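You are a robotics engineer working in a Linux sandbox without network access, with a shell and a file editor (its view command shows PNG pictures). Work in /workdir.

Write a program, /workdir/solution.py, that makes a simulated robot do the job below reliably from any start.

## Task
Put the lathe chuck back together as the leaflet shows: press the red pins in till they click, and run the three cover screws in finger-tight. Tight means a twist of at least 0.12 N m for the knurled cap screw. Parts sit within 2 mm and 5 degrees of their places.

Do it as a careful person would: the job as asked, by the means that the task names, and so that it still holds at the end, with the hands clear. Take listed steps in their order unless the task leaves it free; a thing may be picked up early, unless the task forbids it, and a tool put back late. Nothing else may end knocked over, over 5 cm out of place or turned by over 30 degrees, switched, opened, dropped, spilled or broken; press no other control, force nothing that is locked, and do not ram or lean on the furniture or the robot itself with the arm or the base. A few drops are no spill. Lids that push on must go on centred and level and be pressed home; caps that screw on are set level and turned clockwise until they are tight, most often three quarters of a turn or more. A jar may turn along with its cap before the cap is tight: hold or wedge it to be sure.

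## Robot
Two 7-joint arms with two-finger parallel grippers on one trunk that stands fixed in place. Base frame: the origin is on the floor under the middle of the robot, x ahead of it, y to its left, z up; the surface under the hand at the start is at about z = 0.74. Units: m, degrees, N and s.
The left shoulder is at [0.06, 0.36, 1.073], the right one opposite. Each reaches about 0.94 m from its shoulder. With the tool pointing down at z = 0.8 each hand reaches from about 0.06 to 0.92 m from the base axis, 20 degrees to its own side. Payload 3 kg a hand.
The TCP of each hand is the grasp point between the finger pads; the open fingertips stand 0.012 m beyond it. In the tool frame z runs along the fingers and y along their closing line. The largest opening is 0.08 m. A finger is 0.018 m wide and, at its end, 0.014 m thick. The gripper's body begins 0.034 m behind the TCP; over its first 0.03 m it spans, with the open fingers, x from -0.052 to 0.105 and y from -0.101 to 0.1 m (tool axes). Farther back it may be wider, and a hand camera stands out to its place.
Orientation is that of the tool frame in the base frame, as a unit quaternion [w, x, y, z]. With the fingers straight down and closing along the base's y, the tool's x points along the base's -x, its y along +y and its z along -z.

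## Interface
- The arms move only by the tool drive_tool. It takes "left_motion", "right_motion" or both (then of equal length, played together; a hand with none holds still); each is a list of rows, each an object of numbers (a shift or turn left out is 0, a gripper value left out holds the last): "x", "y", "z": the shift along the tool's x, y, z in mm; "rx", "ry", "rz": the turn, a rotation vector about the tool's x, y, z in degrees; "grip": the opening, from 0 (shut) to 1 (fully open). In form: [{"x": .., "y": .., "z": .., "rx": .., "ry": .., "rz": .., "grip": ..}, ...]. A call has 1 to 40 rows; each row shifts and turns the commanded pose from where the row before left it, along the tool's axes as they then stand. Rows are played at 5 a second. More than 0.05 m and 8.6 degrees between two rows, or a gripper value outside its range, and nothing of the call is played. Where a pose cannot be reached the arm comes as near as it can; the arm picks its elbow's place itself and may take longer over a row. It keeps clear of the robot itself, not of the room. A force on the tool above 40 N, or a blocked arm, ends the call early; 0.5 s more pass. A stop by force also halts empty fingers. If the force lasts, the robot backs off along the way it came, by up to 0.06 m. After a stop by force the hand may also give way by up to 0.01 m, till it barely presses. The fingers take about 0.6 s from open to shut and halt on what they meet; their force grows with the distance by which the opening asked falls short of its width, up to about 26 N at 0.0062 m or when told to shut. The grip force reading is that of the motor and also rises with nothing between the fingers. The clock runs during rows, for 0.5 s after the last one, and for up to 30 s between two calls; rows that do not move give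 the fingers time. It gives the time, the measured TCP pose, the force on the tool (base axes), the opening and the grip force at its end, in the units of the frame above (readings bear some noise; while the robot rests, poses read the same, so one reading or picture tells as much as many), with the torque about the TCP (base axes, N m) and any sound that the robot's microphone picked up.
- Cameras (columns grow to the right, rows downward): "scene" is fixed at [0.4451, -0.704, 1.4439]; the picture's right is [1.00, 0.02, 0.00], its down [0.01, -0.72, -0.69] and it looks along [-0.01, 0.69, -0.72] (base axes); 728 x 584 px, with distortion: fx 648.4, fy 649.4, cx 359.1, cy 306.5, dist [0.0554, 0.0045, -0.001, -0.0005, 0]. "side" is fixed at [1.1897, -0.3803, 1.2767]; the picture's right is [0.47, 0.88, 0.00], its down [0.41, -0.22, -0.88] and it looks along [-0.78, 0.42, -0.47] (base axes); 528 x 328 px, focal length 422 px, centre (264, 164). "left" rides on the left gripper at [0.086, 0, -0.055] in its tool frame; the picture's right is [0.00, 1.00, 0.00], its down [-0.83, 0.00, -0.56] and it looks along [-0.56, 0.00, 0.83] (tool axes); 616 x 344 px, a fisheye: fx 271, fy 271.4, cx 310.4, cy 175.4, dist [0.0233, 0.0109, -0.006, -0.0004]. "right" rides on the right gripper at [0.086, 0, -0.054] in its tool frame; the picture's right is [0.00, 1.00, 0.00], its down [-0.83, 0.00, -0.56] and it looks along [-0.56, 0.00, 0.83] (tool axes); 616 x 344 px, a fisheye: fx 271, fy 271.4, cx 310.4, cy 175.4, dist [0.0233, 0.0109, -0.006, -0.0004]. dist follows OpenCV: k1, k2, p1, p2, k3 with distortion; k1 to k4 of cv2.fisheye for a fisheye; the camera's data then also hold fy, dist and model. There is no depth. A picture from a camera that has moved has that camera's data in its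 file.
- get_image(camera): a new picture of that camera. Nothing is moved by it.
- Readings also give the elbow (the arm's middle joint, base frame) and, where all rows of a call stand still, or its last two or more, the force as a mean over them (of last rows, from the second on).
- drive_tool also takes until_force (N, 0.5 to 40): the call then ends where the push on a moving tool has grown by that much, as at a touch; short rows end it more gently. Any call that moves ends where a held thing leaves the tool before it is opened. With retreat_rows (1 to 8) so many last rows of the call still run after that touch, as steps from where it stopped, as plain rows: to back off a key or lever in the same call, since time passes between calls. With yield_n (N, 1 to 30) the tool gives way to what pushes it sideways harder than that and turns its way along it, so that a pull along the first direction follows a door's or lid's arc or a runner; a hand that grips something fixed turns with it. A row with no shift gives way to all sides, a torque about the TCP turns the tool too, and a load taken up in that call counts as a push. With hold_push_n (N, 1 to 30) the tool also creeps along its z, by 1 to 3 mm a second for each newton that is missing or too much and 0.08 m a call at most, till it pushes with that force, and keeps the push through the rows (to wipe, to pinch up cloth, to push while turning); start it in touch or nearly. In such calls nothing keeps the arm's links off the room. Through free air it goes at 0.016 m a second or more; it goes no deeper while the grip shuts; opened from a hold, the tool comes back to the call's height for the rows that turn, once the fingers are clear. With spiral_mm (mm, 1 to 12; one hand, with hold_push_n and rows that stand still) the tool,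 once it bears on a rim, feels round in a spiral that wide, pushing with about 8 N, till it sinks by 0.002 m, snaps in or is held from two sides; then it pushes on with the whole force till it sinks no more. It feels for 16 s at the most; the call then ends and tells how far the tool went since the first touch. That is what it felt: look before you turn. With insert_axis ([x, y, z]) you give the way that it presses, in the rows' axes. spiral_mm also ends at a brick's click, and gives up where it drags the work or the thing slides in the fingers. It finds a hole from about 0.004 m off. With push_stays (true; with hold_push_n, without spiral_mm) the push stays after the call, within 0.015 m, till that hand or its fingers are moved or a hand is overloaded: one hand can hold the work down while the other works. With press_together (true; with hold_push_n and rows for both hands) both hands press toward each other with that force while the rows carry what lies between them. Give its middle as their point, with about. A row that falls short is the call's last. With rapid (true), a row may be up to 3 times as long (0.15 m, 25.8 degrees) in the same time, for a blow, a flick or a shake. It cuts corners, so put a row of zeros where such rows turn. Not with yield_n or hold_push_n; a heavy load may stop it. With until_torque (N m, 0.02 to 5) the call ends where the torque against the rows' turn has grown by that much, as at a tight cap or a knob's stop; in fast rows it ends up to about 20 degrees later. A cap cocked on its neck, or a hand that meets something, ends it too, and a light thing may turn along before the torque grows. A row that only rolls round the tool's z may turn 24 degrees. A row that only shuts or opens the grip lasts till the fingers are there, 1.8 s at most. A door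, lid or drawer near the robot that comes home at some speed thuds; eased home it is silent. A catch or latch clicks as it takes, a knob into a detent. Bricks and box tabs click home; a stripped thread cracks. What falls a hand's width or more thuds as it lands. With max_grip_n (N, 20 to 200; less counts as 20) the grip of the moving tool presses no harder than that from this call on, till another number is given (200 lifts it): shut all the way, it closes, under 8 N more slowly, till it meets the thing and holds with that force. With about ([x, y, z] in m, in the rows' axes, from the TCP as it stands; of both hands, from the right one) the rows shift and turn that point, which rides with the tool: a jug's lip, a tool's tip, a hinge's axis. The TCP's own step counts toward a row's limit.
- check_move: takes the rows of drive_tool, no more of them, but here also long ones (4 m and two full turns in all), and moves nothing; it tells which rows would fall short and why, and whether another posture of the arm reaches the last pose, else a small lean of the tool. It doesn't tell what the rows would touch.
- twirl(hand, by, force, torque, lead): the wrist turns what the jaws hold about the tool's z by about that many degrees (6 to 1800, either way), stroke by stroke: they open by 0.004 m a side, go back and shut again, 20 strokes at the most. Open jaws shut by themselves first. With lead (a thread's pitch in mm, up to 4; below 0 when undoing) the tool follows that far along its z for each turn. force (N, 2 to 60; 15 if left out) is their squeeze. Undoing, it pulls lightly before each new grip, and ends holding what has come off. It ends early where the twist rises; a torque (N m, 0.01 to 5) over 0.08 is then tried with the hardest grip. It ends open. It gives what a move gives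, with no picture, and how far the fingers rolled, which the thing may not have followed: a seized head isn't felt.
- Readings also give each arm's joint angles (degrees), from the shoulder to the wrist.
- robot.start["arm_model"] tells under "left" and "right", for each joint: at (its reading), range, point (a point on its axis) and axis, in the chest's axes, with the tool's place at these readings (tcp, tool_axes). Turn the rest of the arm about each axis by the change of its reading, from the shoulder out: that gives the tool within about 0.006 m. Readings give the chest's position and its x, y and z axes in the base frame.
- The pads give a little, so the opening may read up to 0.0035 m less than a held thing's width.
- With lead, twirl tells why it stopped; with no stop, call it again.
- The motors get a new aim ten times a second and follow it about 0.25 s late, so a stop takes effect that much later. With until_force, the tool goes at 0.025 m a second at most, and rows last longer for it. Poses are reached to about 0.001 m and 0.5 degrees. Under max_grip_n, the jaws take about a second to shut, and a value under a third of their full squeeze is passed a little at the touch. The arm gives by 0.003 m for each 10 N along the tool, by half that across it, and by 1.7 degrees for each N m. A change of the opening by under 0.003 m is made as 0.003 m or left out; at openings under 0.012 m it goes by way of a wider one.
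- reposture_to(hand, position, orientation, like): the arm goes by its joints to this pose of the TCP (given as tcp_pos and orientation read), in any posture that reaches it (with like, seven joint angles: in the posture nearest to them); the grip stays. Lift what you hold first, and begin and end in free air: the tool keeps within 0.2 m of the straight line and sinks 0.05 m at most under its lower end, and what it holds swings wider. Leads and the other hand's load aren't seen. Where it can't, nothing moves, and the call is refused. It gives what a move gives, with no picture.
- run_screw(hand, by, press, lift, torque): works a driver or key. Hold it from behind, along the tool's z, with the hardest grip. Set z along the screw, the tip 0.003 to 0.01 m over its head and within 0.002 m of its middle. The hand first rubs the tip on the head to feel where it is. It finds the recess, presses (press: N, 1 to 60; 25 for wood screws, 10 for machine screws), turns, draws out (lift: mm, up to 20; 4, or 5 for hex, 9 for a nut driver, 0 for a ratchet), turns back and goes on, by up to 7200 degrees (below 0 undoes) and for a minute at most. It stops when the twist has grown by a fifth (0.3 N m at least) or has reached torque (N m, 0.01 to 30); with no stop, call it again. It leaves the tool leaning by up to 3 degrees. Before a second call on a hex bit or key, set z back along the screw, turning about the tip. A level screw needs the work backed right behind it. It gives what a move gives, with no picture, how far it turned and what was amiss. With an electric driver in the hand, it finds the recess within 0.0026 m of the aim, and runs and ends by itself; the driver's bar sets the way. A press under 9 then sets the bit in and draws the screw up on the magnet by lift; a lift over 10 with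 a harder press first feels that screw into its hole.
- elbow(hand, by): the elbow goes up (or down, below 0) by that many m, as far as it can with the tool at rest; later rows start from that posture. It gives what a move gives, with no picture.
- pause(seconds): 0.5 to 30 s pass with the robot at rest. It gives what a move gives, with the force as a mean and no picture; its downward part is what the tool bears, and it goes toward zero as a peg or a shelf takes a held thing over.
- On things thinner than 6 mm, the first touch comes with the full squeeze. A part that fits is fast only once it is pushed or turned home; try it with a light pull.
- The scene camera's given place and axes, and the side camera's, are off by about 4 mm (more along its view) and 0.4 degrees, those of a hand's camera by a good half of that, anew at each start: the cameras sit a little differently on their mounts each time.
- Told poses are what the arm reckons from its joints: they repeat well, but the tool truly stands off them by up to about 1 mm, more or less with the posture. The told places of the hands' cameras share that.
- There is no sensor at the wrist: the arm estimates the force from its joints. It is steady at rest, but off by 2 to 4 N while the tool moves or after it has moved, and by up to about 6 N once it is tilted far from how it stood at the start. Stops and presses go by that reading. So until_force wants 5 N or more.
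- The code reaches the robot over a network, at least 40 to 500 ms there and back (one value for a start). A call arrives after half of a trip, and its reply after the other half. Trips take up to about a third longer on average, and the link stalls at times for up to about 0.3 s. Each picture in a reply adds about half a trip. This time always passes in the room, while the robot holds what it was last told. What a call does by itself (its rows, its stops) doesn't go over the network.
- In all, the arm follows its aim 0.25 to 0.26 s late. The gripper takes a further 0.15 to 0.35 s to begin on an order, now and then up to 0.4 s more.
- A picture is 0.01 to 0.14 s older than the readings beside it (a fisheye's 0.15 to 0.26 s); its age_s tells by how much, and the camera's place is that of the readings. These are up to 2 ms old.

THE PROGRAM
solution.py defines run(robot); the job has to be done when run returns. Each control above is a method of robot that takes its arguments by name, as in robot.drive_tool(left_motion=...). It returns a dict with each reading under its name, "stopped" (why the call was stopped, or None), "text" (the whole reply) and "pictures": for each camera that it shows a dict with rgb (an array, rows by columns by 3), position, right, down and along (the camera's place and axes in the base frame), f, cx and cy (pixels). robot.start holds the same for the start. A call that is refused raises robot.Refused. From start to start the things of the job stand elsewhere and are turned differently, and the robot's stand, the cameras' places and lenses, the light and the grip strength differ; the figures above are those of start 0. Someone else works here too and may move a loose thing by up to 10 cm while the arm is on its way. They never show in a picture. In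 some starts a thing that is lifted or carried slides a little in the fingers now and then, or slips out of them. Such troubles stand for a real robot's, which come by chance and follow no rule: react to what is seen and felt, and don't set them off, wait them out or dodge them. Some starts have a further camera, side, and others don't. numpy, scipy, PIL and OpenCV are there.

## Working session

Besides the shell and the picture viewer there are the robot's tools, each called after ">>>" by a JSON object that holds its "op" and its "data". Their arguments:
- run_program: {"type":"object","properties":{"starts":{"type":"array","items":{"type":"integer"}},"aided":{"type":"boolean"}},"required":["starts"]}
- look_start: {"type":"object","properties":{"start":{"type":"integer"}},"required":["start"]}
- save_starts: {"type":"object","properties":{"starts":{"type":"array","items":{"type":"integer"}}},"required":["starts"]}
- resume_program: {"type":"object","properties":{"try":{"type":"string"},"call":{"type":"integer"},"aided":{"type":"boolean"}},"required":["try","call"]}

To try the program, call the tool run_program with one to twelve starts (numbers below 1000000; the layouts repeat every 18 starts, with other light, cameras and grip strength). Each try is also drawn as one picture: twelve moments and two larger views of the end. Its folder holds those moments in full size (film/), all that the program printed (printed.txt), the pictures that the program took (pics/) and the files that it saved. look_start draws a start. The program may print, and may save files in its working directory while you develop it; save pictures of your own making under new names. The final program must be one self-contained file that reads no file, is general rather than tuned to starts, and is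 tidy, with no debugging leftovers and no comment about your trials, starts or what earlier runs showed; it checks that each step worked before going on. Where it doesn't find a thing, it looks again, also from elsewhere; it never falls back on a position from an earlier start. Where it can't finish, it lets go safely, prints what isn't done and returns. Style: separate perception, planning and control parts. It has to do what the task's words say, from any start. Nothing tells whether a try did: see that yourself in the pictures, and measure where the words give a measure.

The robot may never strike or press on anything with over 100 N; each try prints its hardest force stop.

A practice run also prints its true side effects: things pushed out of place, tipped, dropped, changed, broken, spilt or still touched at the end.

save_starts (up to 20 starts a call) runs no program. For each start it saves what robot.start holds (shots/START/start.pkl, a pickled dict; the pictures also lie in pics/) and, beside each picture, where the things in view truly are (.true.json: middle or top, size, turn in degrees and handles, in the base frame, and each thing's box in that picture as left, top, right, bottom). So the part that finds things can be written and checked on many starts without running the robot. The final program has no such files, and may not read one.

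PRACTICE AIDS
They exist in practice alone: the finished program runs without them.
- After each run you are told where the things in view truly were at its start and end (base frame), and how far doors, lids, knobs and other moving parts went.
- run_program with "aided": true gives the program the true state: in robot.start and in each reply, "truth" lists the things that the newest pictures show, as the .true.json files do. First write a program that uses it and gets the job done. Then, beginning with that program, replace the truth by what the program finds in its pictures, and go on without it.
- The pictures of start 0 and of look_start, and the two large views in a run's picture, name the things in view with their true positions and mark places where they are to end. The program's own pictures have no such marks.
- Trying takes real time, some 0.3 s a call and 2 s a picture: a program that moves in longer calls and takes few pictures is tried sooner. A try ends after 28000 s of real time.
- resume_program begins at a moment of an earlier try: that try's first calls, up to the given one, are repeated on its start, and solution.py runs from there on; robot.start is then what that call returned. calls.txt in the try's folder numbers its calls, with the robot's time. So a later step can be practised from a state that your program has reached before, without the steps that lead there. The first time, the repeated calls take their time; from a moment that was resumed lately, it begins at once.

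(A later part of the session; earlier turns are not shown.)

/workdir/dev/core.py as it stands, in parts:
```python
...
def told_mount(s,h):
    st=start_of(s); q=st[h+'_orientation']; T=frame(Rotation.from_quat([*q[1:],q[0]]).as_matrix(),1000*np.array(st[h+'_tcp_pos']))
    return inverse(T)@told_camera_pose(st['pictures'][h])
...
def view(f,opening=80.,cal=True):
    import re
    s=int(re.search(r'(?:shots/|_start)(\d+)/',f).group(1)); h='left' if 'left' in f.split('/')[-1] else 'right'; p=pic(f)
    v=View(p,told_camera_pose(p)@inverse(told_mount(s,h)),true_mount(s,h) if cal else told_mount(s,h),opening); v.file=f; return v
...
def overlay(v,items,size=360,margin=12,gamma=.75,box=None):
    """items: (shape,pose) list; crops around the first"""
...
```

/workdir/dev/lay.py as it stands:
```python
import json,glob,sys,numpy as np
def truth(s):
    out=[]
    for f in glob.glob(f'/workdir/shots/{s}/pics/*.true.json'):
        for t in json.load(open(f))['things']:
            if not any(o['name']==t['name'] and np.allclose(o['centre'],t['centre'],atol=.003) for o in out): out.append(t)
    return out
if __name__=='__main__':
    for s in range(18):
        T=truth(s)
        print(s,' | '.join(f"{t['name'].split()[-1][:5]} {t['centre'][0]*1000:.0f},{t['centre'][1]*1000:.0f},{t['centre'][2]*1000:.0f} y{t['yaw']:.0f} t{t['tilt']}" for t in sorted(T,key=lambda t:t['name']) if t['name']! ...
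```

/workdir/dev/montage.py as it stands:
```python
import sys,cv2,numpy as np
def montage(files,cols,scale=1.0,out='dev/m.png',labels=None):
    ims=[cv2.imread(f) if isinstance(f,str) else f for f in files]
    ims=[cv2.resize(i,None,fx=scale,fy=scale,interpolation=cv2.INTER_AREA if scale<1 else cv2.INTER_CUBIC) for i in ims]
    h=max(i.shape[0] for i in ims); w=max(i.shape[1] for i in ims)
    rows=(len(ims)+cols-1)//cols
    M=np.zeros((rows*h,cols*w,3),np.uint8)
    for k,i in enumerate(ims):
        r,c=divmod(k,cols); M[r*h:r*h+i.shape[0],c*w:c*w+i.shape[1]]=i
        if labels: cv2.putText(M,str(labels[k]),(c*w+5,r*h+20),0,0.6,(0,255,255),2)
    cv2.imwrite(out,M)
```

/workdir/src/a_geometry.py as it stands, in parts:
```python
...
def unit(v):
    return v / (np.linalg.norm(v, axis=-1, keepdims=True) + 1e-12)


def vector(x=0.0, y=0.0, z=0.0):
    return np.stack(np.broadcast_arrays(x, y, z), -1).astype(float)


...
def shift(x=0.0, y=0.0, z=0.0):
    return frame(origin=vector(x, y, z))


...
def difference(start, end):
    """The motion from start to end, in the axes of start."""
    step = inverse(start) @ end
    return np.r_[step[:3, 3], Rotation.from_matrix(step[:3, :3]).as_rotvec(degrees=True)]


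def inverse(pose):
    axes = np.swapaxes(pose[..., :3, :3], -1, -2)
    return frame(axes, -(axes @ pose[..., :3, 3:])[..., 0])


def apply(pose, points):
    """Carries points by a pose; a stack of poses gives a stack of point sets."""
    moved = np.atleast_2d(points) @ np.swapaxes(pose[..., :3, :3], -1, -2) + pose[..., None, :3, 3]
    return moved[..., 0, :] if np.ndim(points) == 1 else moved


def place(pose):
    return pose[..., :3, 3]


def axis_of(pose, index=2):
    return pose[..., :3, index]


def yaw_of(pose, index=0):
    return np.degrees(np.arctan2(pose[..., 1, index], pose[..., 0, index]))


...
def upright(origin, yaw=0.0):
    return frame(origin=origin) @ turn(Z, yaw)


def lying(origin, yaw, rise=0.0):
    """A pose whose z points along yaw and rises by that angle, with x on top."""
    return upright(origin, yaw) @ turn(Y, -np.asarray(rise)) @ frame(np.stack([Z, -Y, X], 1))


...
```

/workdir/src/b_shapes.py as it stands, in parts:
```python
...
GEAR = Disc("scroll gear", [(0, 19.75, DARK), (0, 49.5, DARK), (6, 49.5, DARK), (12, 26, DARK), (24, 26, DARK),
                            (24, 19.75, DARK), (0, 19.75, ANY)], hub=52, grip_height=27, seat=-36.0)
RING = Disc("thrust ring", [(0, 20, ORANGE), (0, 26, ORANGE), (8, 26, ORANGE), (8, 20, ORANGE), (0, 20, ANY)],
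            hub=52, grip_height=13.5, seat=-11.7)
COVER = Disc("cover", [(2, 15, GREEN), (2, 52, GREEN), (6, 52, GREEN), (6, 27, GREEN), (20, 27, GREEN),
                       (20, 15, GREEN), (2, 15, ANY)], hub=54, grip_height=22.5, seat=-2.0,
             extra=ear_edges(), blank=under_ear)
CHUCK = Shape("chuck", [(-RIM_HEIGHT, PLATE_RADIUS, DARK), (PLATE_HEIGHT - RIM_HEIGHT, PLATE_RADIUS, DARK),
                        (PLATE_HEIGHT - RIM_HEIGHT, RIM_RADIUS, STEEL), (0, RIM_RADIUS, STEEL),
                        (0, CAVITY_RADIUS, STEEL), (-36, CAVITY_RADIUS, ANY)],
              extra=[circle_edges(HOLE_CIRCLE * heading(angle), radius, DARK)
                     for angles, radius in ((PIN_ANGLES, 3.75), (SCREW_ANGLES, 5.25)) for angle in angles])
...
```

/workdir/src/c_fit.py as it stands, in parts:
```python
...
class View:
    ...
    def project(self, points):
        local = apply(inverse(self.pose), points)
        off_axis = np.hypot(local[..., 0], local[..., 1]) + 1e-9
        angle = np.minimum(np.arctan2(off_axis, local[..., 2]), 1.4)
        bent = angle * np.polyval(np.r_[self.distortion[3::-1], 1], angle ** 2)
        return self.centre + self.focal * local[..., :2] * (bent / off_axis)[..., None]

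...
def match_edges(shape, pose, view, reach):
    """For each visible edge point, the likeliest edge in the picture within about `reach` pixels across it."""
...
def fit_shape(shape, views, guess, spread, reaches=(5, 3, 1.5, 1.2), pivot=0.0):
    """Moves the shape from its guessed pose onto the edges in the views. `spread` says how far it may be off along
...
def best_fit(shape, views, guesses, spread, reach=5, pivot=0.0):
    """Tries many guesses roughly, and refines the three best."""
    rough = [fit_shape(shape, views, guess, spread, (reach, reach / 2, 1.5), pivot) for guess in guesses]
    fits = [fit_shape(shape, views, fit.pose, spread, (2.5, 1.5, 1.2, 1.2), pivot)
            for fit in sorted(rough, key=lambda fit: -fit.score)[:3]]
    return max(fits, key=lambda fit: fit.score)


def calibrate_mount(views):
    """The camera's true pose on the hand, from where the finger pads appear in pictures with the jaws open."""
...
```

View /workdir/dev/m1.png

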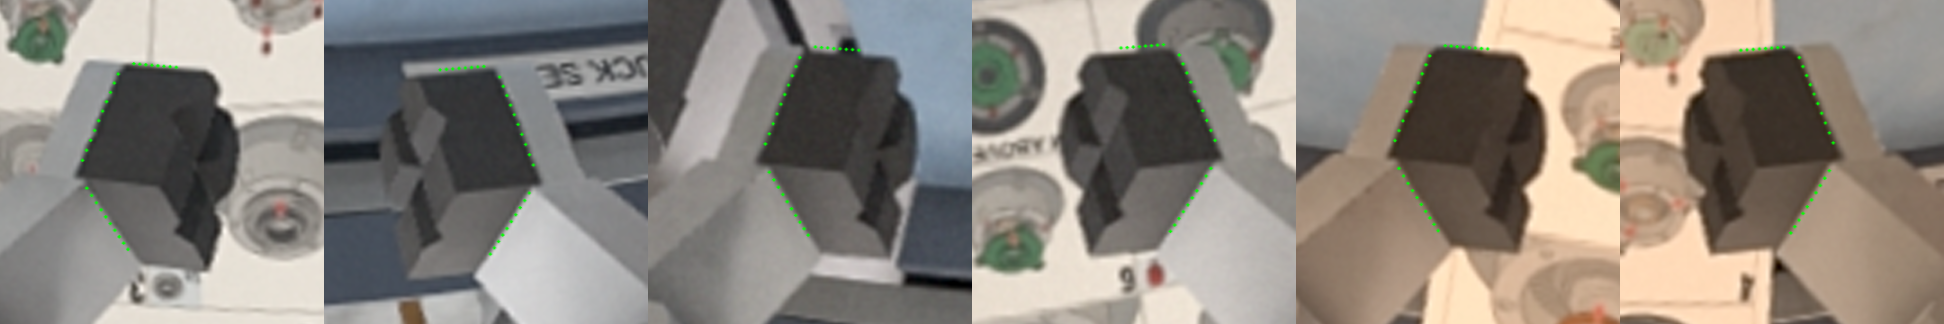

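>>> {"op": "save_starts", "data": {"starts": [500000,500001,500002,500003,500004,500005,500006,500007,500008,500009,500010,500011,500012,500013,500014,500015,500016,500017,500018,500019]}}

```text
shots/500000: start.pkl, pics/000_scene.true.json, pics/000_right.true.json, pics/000_left.true.json, pics/000_side.true.json
shots/500001: start.pkl, pics/000_scene.true.json, pics/000_right.true.json, pics/000_left.true.json, pics/000_side.true.json
shots/500002: start.pkl, pics/000_scene.true.json, pics/000_right.true.json, pics/000_left.true.json, pics/000_side.true.json
shots/500003: start.pkl, pics/000_scene.true.json, pics/000_right.true.json, pics/000_left.true.json, pics/000_side.true.json
shots/500004: start.pkl, pics/000_scene.true.json, pics/000_right.true.json, pics/000_left.true.json, pics/000_side.true.json
shots/500005: start.pkl, pics/000_scene.true.json, pics/000_right.true.json, pics/000_left.true.json, pics/000_side.true.json
shots/500006: start.pkl, pics/000_scene.true.json, pics/000_right.true.json, pics/000_left.true.json, pics/000_side.true.json
shots/500007: start.pkl, pics/000_scene.true.json, pics/000_right.true.json, pics/000_left.true.json, pics/000_side.true.json
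shots/500008: start.pkl, pics/000_scene.true.json, pics/000_right.true.json, pics/000_left.true.json, pics/000_side.true.json
shots/500009: start.pkl, pics/000_scene.true.json, pics/000_right.true.json, pics/000_left.true.json, pics/000_side.true.json
shots/500010: start.pkl, pics/000_scene.true.json, pics/000_right.true.json, pics/000_left.true.json, pics/000_side.true.json
shots/500011: start.pkl, pics/000_scene.true.json, pics/000_right.true.json, pics/000_left.true.json, pics/000_side.true.json
shots/500012: start.pkl, pics/000_scene.true.json, pics/000_right.true.json, pics/000_left.true.json, pics/000_side.true.json
shots/500013: start.pkl, pics/000_scene.true.json, pics/000_right.true.json, pics/000_left.true.json, pics/000_side.true.json
shots/500014: start.pkl, pics/000_scene.true.json, pics/000_right.true.json, pics/000_left.true.json, pics/000_side.true.json
shots/500015: start.pkl, pics/000_scene.true.json, pics/000_right.true.json, pics/000_left.true.json, pics/000_side.true.json
shots/500016: start.pkl, pics/000_scene.true.json, pics/000_right.true.json, pics/000_left.true.json, pics/000_side.true.json
shots/500017: start.pkl, pics/000_scene.true.json, pics/000_right.true.json, pics/000_left.true.json, pics/000_side.true.json
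shots/500018: start.pkl, pics/000_scene.true.json, pics/000_right.true.json, pics/000_left.true.json, pics/000_side.true.json
shots/500019: start.pkl, pics/000_scene.true.json, pics/000_right.true.json, pics/000_left.true.json, pics/000_side.true.json
```

>>> {"op": "save_starts", "data": {"starts": [500020,500021,500022,500023,500024,500025,500026,500027,500028,500029,500030,500031,500032,500033,500034,500035,500036,500037,500038,500039]}}

```text
shots/500020: start.pkl, pics/000_scene.true.json, pics/000_right.true.json, pics/000_left.true.json, pics/000_side.true.json
shots/500021: start.pkl, pics/000_scene.true.json, pics/000_right.true.json, pics/000_left.true.json, pics/000_side.true.json
shots/500022: start.pkl, pics/000_scene.true.json, pics/000_right.true.json, pics/000_left.true.json, pics/000_side.true.json
shots/500023: start.pkl, pics/000_scene.true.json, pics/000_right.true.json, pics/000_left.true.json, pics/000_side.true.json
shots/500024: start.pkl, pics/000_scene.true.json, pics/000_right.true.json, pics/000_left.true.json, pics/000_side.true.json
shots/500025: start.pkl, pics/000_scene.true.json, pics/000_right.true.json, pics/000_left.true.json, pics/000_side.true.json
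shots/500026: start.pkl, pics/000_scene.true.json, pics/000_right.true.json, pics/000_left.true.json, pics/000_side.true.json
shots/500027: start.pkl, pics/000_scene.true.json, pics/000_right.true.json, pics/000_left.true.json, pics/000_side.true.json
shots/500028: start.pkl, pics/000_scene.true.json, pics/000_right.true.json, pics/000_left.true.json, pics/000_side.true.json
shots/500029: start.pkl, pics/000_scene.true.json, pics/000_right.true.json, pics/000_left.true.json, pics/000_side.true.json
shots/500030: start.pkl, pics/000_scene.true.json, pics/000_right.true.json, pics/000_left.true.json, pics/000_side.true.json
shots/500031: start.pkl, pics/000_scene.true.json, pics/000_right.true.json, pics/000_left.true.json, pics/000_side.true.json
shots/500032: start.pkl, pics/000_scene.true.json, pics/000_right.true.json, pics/000_left.true.json, pics/000_side.true.json
shots/500033: start.pkl, pics/000_scene.true.json, pics/000_right.true.json, pics/000_left.true.json, pics/000_side.true.json
shots/500034: start.pkl, pics/000_scene.true.json, pics/000_right.true.json, pics/000_left.true.json, pics/000_side.true.json
shots/500035: start.pkl, pics/000_scene.true.json, pics/000_right.true.json, pics/000_left.true.json, pics/000_side.true.json
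shots/500036: start.pkl, pics/000_scene.true.json, pics/000_right.true.json, pics/000_left.true.json, pics/000_side.true.json
shots/500037: start.pkl, pics/000_scene.true.json, pics/000_right.true.json, pics/000_left.true.json, pics/000_side.true.json
shots/500038: start.pkl, pics/000_scene.true.json, pics/000_right.true.json, pics/000_left.true.json, pics/000_side.true.json
shots/500039: start.pkl, pics/000_scene.true.json, pics/000_right.true.json, pics/000_left.true.json, pics/000_side.true.json
```

```bash
cd /workdir && cat > dev/t1.py <<'E'
import core,os
from core import *
S=sorted(int(x) for x in os.listdir('shots') if x.isdigit())
V=[view(f'shots/{s}/pics/000_{h}.png',cal=False) for s in S for h in ('left','right')]
TM=np.array([difference(CAMERA_MOUNT,v.mount) for v in V]); TP=np.array([place(v.mount) for v in V]); print('told',TP.mean(0),TP.std(0),TM.mean(0),TM.std(0))
def ev(p):
    core.PAD_LOOK=p; res=[]
    for v in V:
        m=calibrate_mount([v]); res.append(np.r_[place(m.pose),m.score])
    res=np.array(res); print(p,res.mean(0),res.std(0),res.min(0),res.max(0)); return res
for p in ((9,-3.5,10.2,10),(9,-3.5,10.5,10),(9,-3.5,10.8,10)): r=ev(p)
print(np.corrcoef(np.hstack([TP,r[:,:3]]).T)[:3,3:])
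print([ (s,np.allclose(sorted(t['centre'] for t in truth(s) if 'screw' in t['name']),sorted(t['centre'] for t in truth(s%18) if 'screw' in t['name']),atol=.003)) for s in S[-12:]])
print(set((v.focal[0],v.centre[0],v.distortion[0]) for v in V))
E
python dev/t1.py
```

```text
told [ 85.68  -0.02 -53.84] [0.73 0.71 0.21] [-0.02 -0.11  0.72 -0.02  0.   -0.  ] [0.71 0.63 0.42 0.06 0.07 0.07]
(9, -3.5, 10.2, 10) [ 86.35   0.32 -54.34   0.7 ] [1.99 1.46 1.96 0.07] [ 81.6   -3.33 -59.21   0.37] [ 90.63   3.74 -49.49   0.76]
(9, -3.5, 10.5, 10) [ 86.39   0.24 -54.22   0.72] [1.97 1.47 2.03 0.08] [ 81.66  -4.06 -60.01   0.35] [ 90.74   3.64 -49.5    0.79]
(9, -3.5, 10.8, 10) [ 86.54   0.26 -54.14   0.72] [2.02 1.46 2.09 0.07] [ 81.8   -4.11 -60.91   0.37] [ 91.4    3.66 -49.44   0.79]
[[-0.02 -0.06 -0.02]
 [-0.03  0.12 -0.  ]
 [-0.18  0.05  0.01]]
[(500029, True), (500030, True), (500031, True), (500032, True), (500033, True), (500034, True), (500035, True), (500036, True), (500037, True), (500038, True), (500039, True), (900016, True)]
{(np.float64(271.0), np.float64(310.4), 0.0233)}
```

```bash
cd /workdir && sed -i 's/^PAD_LOOK = .*/PAD_LOOK = (9.0, -3.5, 10.5, 9.65)/' src/b_shapes.py && cat > dev/t2.py <<'E'
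from core import *
R='runs/003_start0/pics/'
V=[view(R+f'{n:03d}_left.png') for n in (3,6,8,11,13,16,18,21)]
print(place(V[0].mount),place(told_mount(0,'left')))
g=upright(vector(521,100,809.5))
t=time.time(); f=fit_shape(CHUCK,V,g,(3,3,3,.01,.01,3)); print(place(f.pose),yaw_of(f.pose),f.score,time.time()-t)
out=[]
for v in V:
    f1=fit_shape(CHUCK,[v],g,(3,3,3,.01,.01,3)); f2=fit_shape(CHUCK,[v],g,(3,3,.01,.01,.01,3)); print(round(yaw_of(v.tool)),place(v.pose),place(f1.pose),place(f2.pose),round(yaw_of(f1.pose),2),round(f1.score,2))
for v in V[::4]+V[-1:]: out.append(overlay(v,[(CHUCK,f.pose)],size=640))
for sh,ns,g in ((GEAR,(25,27),upright(vector(609,278,740))),(RING,(31,34),upright(vector(364,267,740))),(COVER,(38,40),upright(vector(569,494,740),-14))):
    W=[view(R+f'{n:03d}_left.png') for n in ns]; f=fit_shape(sh,W,g,(3,3,.3,.01,.01,5)); print(sh.name,place(f.pose),yaw_of(f.pose),f.score,[place(fit_shape(sh,[w],g,(3,3,.3,.01,.01,5)).pose) for w in W]); out.append(overlay(W[0],[(sh,f.pose)],size=640))
montage(out,3,1,'dev/m1.png')
E
python dev/t2.py
```

```text
[ 87.8    2.17 -51.54] [ 86.1   -0.23 -53.9 ]
[519.84 100.56 808.88] -0.04941465267416624 0.3804003461310462 0.14597797393798828
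-180 [431.   106.99 962.34] [519.57 100.19 809.03] [519.4  100.18 809.5 ] -0.11 0.42
180 [487.35 107.39 957.65] [519.66 100.38 808.79] [519.56 100.28 809.5 ] -0.04 0.44
120 [497.93 189.28 937.86] [520.   100.86 808.93] [519.79 101.12 809.5 ] -0.08 0.36
60 [595.22 187.97 937.53] [520.59 101.1  809.63] [520.55 101.04 809.5 ] -0.03 0.35
120 [545.29 107.57 998.  ] [520.2  100.5  809.38] [520.21 100.48 809.5 ] -0.01 0.41
-180 [542.17 108.19 998.48] [519.78 100.72 809.23] [519.81 100.72 809.5 ] -0.04 0.44
-120 [493.58  22.03 939.04] [519.7  100.55 809.15] [519.68 100.42 809.5 ] -0.03 0.43
-60 [590.87  20.04 936.24] [520.32 100.45 808.96] [520.43 100.17 809.5 ] -0.03 0.35
scroll gear [609.45 278.03 740.23] 5.5478094561995555 0.3137234559689389 [array([609.3 , 278.19, 740.07]), array([609.44, 277.89, 740.19])]
thrust ring [363.63 267.08 739.89] 2.763538850926826 0.4863220205334569 [array([363.62, 267.13, 739.9 ]), array([363.7 , 266.91, 739.9 ])]
cover [569.22 495.38 739.74] -14.43957498496571 0.18163507237432958 [array([568.87, 494.8 , 740.03]), array([569.23, 496.04, 739.94])]
```

View /workdir/dev/m1.png

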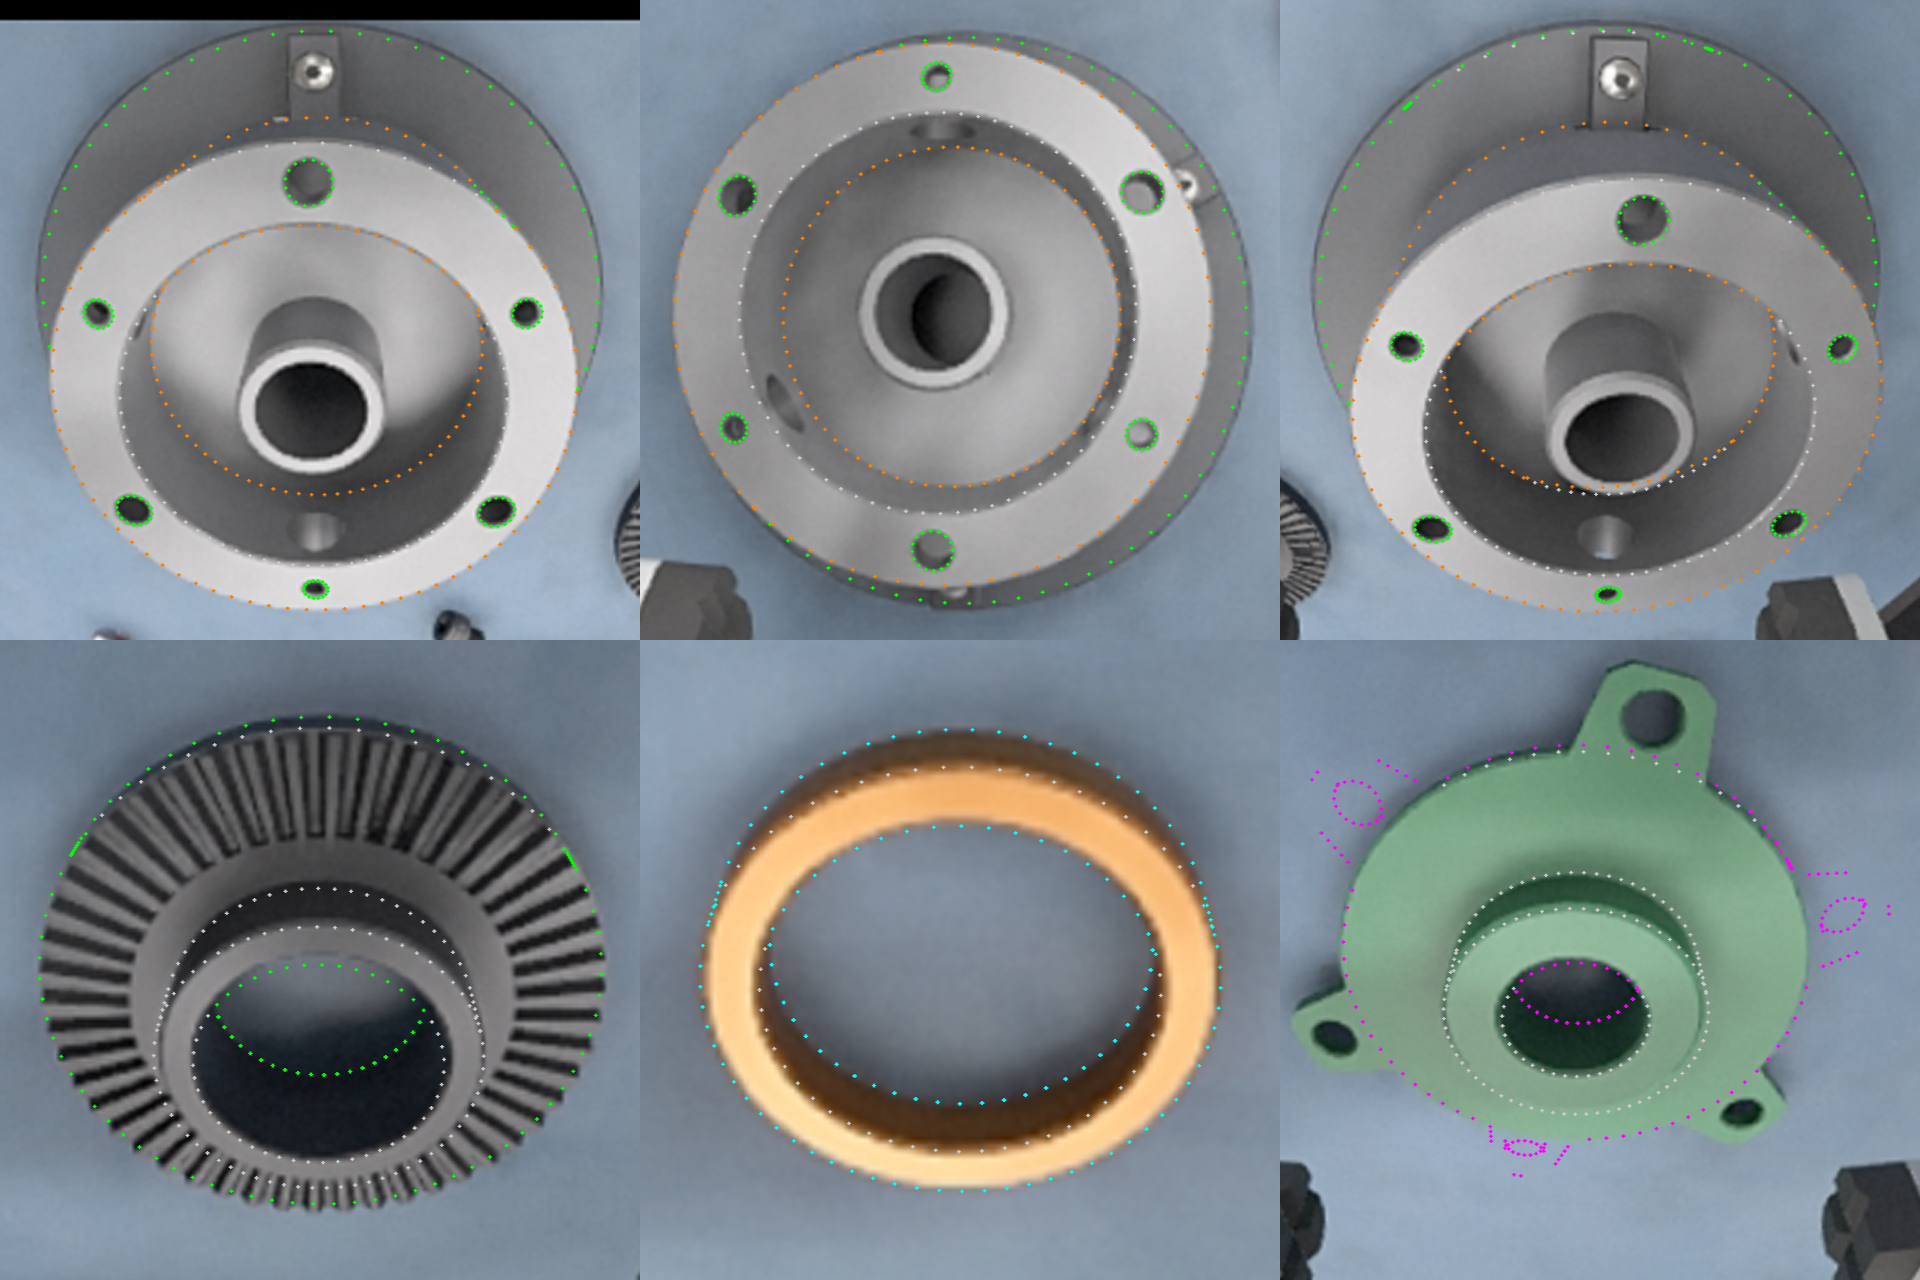

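```bash
cd /workdir && cat >> dev/core.py <<'E'
def rim_report(shape,items,reach=3):
    """items: (view,pose). Per (z,r) circle: least-squares dz, dr."""
    G={}
    for v,po in items:
        m=match_edges(shape,po,v,reach)
        if not m: continue
        rad=unit(m.point*[1,1,0]); e=lambda d:((v.project(apply(po,m.point+d))-m.pixel)*m.normal).sum(1)
        e0=e(0); J=np.stack([e(.1*Z)-e0,e(.1*rad)-e0],1)*10
        for p,j,r,w in zip(m.point,J,e0,m.weight):
            k=(round(p[2],2),round(np.hypot(*p[:2]),2))
            if any(abs(k[0]-z)<.01 and abs(k[1]-q)<.01 for z,q in zip(shape.z,shape.r)): G.setdefault(k,[]).append((*j,r,w))
    for k,a in sorted(G.items()):
        a=np.array(a); x=np.zeros(2)
        for _ in range(8):
            w=a[:,3]/(1+((a[:,:2]@x+a[:,2])/.7)**2); x=-np.linalg.solve((a[:,:2].T*w)@a[:,:2]+.05*np.eye(2),(a[:,:2].T*w)@a[:,2])
        print('  ',shape.name,(float(k[0]),float(k[1])),'->',np.array(k)+x,'n',len(a),'w',round(a[:,3].mean(),2))
E
cat > dev/t2.py <<'E'
from core import *
R='runs/003_start0/pics/'
V=[view(R+f'{n:03d}_left.png') for n in (3,6,8,11,13,16,18,21)]
g=upright(vector(520,100.5,809.5))
rim_report(CHUCK,[(v,fit_shape(CHUCK,[v],g,(3,3,3,.01,.01,3)).pose) for v in V],4)
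out=[]
for sh,ns,g in ((GEAR,(25,27),upright(vector(609,278,740))),(RING,(31,34),upright(vector(364,267,740))),(COVER,(38,40),upright(vector(569,494,740),46))):
    W=[view(R+f'{n:03d}_left.png') for n in ns]; f=fit_shape(sh,W,g,(3,3,.1,.01,.01,5)); print(sh.name,place(f.pose),yaw_of(f.pose),f.score); rim_report(sh,[(w,f.pose) for w in W])
out+=[overlay(w,[(sh,f.pose)],size=480) for w in W]
W=[view(R+f'{n:03d}_right.png') for n in (47,52,57)]
f=fit_shape(BLOCK,W,upright(vector(427,-188,740),13),(3,3,.1,.01,.01,3)); print(place(f.pose),yaw_of(f.pose),f.score)
out+=[overlay(w,[(BLOCK,f.pose)],size=480) for w in W[::2]]
P=[]
for c in ((370,-135),(384,-198),(399,-262)):
    g=lying(vector(*c,761),13)@shift(z=-23); f2=fit_shape(PINION,W[:2],g,(2,3,3,5,2,.01),pivot=23); print('pinion',apply(f2.pose,23*Z),yaw_of(f2.pose,2),f2.score,apply(inverse(f.pose),apply(f2.pose,23*Z))); P+=[(w,f2.pose) for w in W[:2]]
rim_report(PINION,P,2); out+=[overlay(w,[(PINION,p)],size=480) for w,p in P[2:4]]
for sh,ns,c in ((PIN,(61,66),(571,-294,746)),(SCREW,(71,76),(487,-352,748))):
    W=[view(R+f'{n:03d}_right.png') for n in ns]; t=time.time()
    f=best_fit(sh,W,lying(vector(*c),np.arange(0,360,30))@shift(z=-sh.middle),(5,5,5,20,20,.01),pivot=sh.middle); print(sh.name,apply(f.pose,sh.middle*Z),yaw_of(f.pose,2),axis_of(f.pose),f.score,time.time()-t)
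    rim_report(sh,[(w,f.pose) for w in W],2); out+=[overlay(w,[(sh,f.pose)],size=480) for w in W][:3-(sh is SCREW)]
montage(out,4,1,'dev/m1.png')
E
python dev/t2.py
```

```text
   chuck (-69.5, 95.0) -> [-69.48  97.05] n 25 w 0.08
   chuck (-59.5, 69.0) -> [-58.21  69.4 ] n 130 w 0.1
   chuck (-59.5, 95.0) -> [-60.28  97.61] n 318 w 0.08
   chuck (-36.0, 50.3) -> [-35.71  49.85] n 435 w 0.02
   chuck (0.0, 50.3) -> [-0.97 50.71] n 576 w 0.08
   chuck (0.0, 69.0) -> [ 0.04 69.07] n 576 w 0.31
scroll gear [609.45 277.97 740.02] 5.71243750613044 0.30720999962159806
   scroll gear (0.0, 19.75) -> [ 0.24 19.75] n 82 w 0.21
   scroll gear (0.0, 49.5) -> [-1.02 49.49] n 44 w 0.38
   scroll gear (6.0, 49.5) -> [ 7.45 49.51] n 144 w 0.24
   scroll gear (12.0, 26.0) -> [10.24 26.22] n 52 w 0.05
   scroll gear (24.0, 19.75) -> [22.84 20.35] n 98 w 0.07
   scroll gear (24.0, 26.0) -> [22.75 25.73] n 130 w 0.05
thrust ring [363.58 267.1  740.  ] 2.3534733527604805 0.4891616822945615
   thrust ring (0.0, 20.0) -> [-0.32 20.34] n 108 w 0.35
   thrust ring (0.0, 26.0) -> [-0.22 25.75] n 51 w 0.37
   thrust ring (8.0, 20.0) -> [ 7.59 20.51] n 100 w 0.22
   thrust ring (8.0, 26.0) -> [ 7.61 25.56] n 130 w 0.3
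cover [569.17 494.59 740.02] 45.94517472169106 0.2634683902548959
   cover (2.0, 15.0) -> [-0.13 14.76] n 58 w 0.13
   cover (2.0, 52.0) -> [ 2.46 52.29] n 34 w 0.26
   cover (6.0, 27.0) -> [ 6.61 26.89] n 54 w 0.08
   cover (6.0, 52.0) -> [ 6.53 51.63] n 108 w 0.14
   cover (20.0, 15.0) -> [18.74 15.49] n 74 w 0.11
   cover (20.0, 27.0) -> [19.43 26.86] n 134 w 0.03
[ 426.5  -189.66  739.95] 13.131034501249438 0.33922859541784783
pinion [ 369.47 -134.83  758.7 ] 12.399595472907498 0.31734153724855546 [-43.09  66.35  18.76]
pinion [ 384.26 -198.86  759.44] 11.686391782641246 0.21262357541945293 [-43.24   0.63  19.49]
pinion [ 398.99 -262.76  759.32] 11.484764274391907 0.23776445785681632 [-43.4  -64.94  19.37]
   pinion (0.0, 9.0) -> [0.24 8.7 ] n 98 w 0.04
   pinion (9.0, 5.5) -> [8.71 5.66] n 24 w 0.04
   pinion (9.0, 9.0) -> [9.07 8.79] n 81 w 0.07
   pinion (18.0, 5.5) -> [17.64  4.92] n 24 w 0.04
   pinion (18.0, 9.0) -> [17.95  9.02] n 84 w 0.05
   pinion (27.0, 9.0) -> [26.91  9.22] n 61 w 0.43
   pinion (46.0, 6.25) -> [46.65  5.3 ] n 45 w 0.21
red pin [ 571.74 -294.3   745.38] -95.53382354719575 [-0.1 -1.  -0. ] 0.3865225949062335 0.16382789611816406
   red pin (-11.0, 6.25) -> [-11.05   5.32] n 16 w 0.16
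   red pin (0.0, 3.0) -> [0.06 2.41] n 17 w 0.29
   red pin (0.0, 6.25) -> [0.05 6.37] n 27 w 0.26
   red pin (10.0, 3.0) -> [9.74 2.91] n 25 w 0.12
screw [ 487.03 -353.05  747.36] 40.207857599652996 [ 0.76  0.64 -0.12] 0.39778936626388706 0.1698601245880127
   screw (-10.0, 8.0) -> [-9.98  8.11] n 30 w 0.23
   screw (0.0, 8.0) -> [0.14 7.81] n 20 w 0.22
   screw (13.0, 4.75) -> [13.37  4.35] n 16 w 0.23
```

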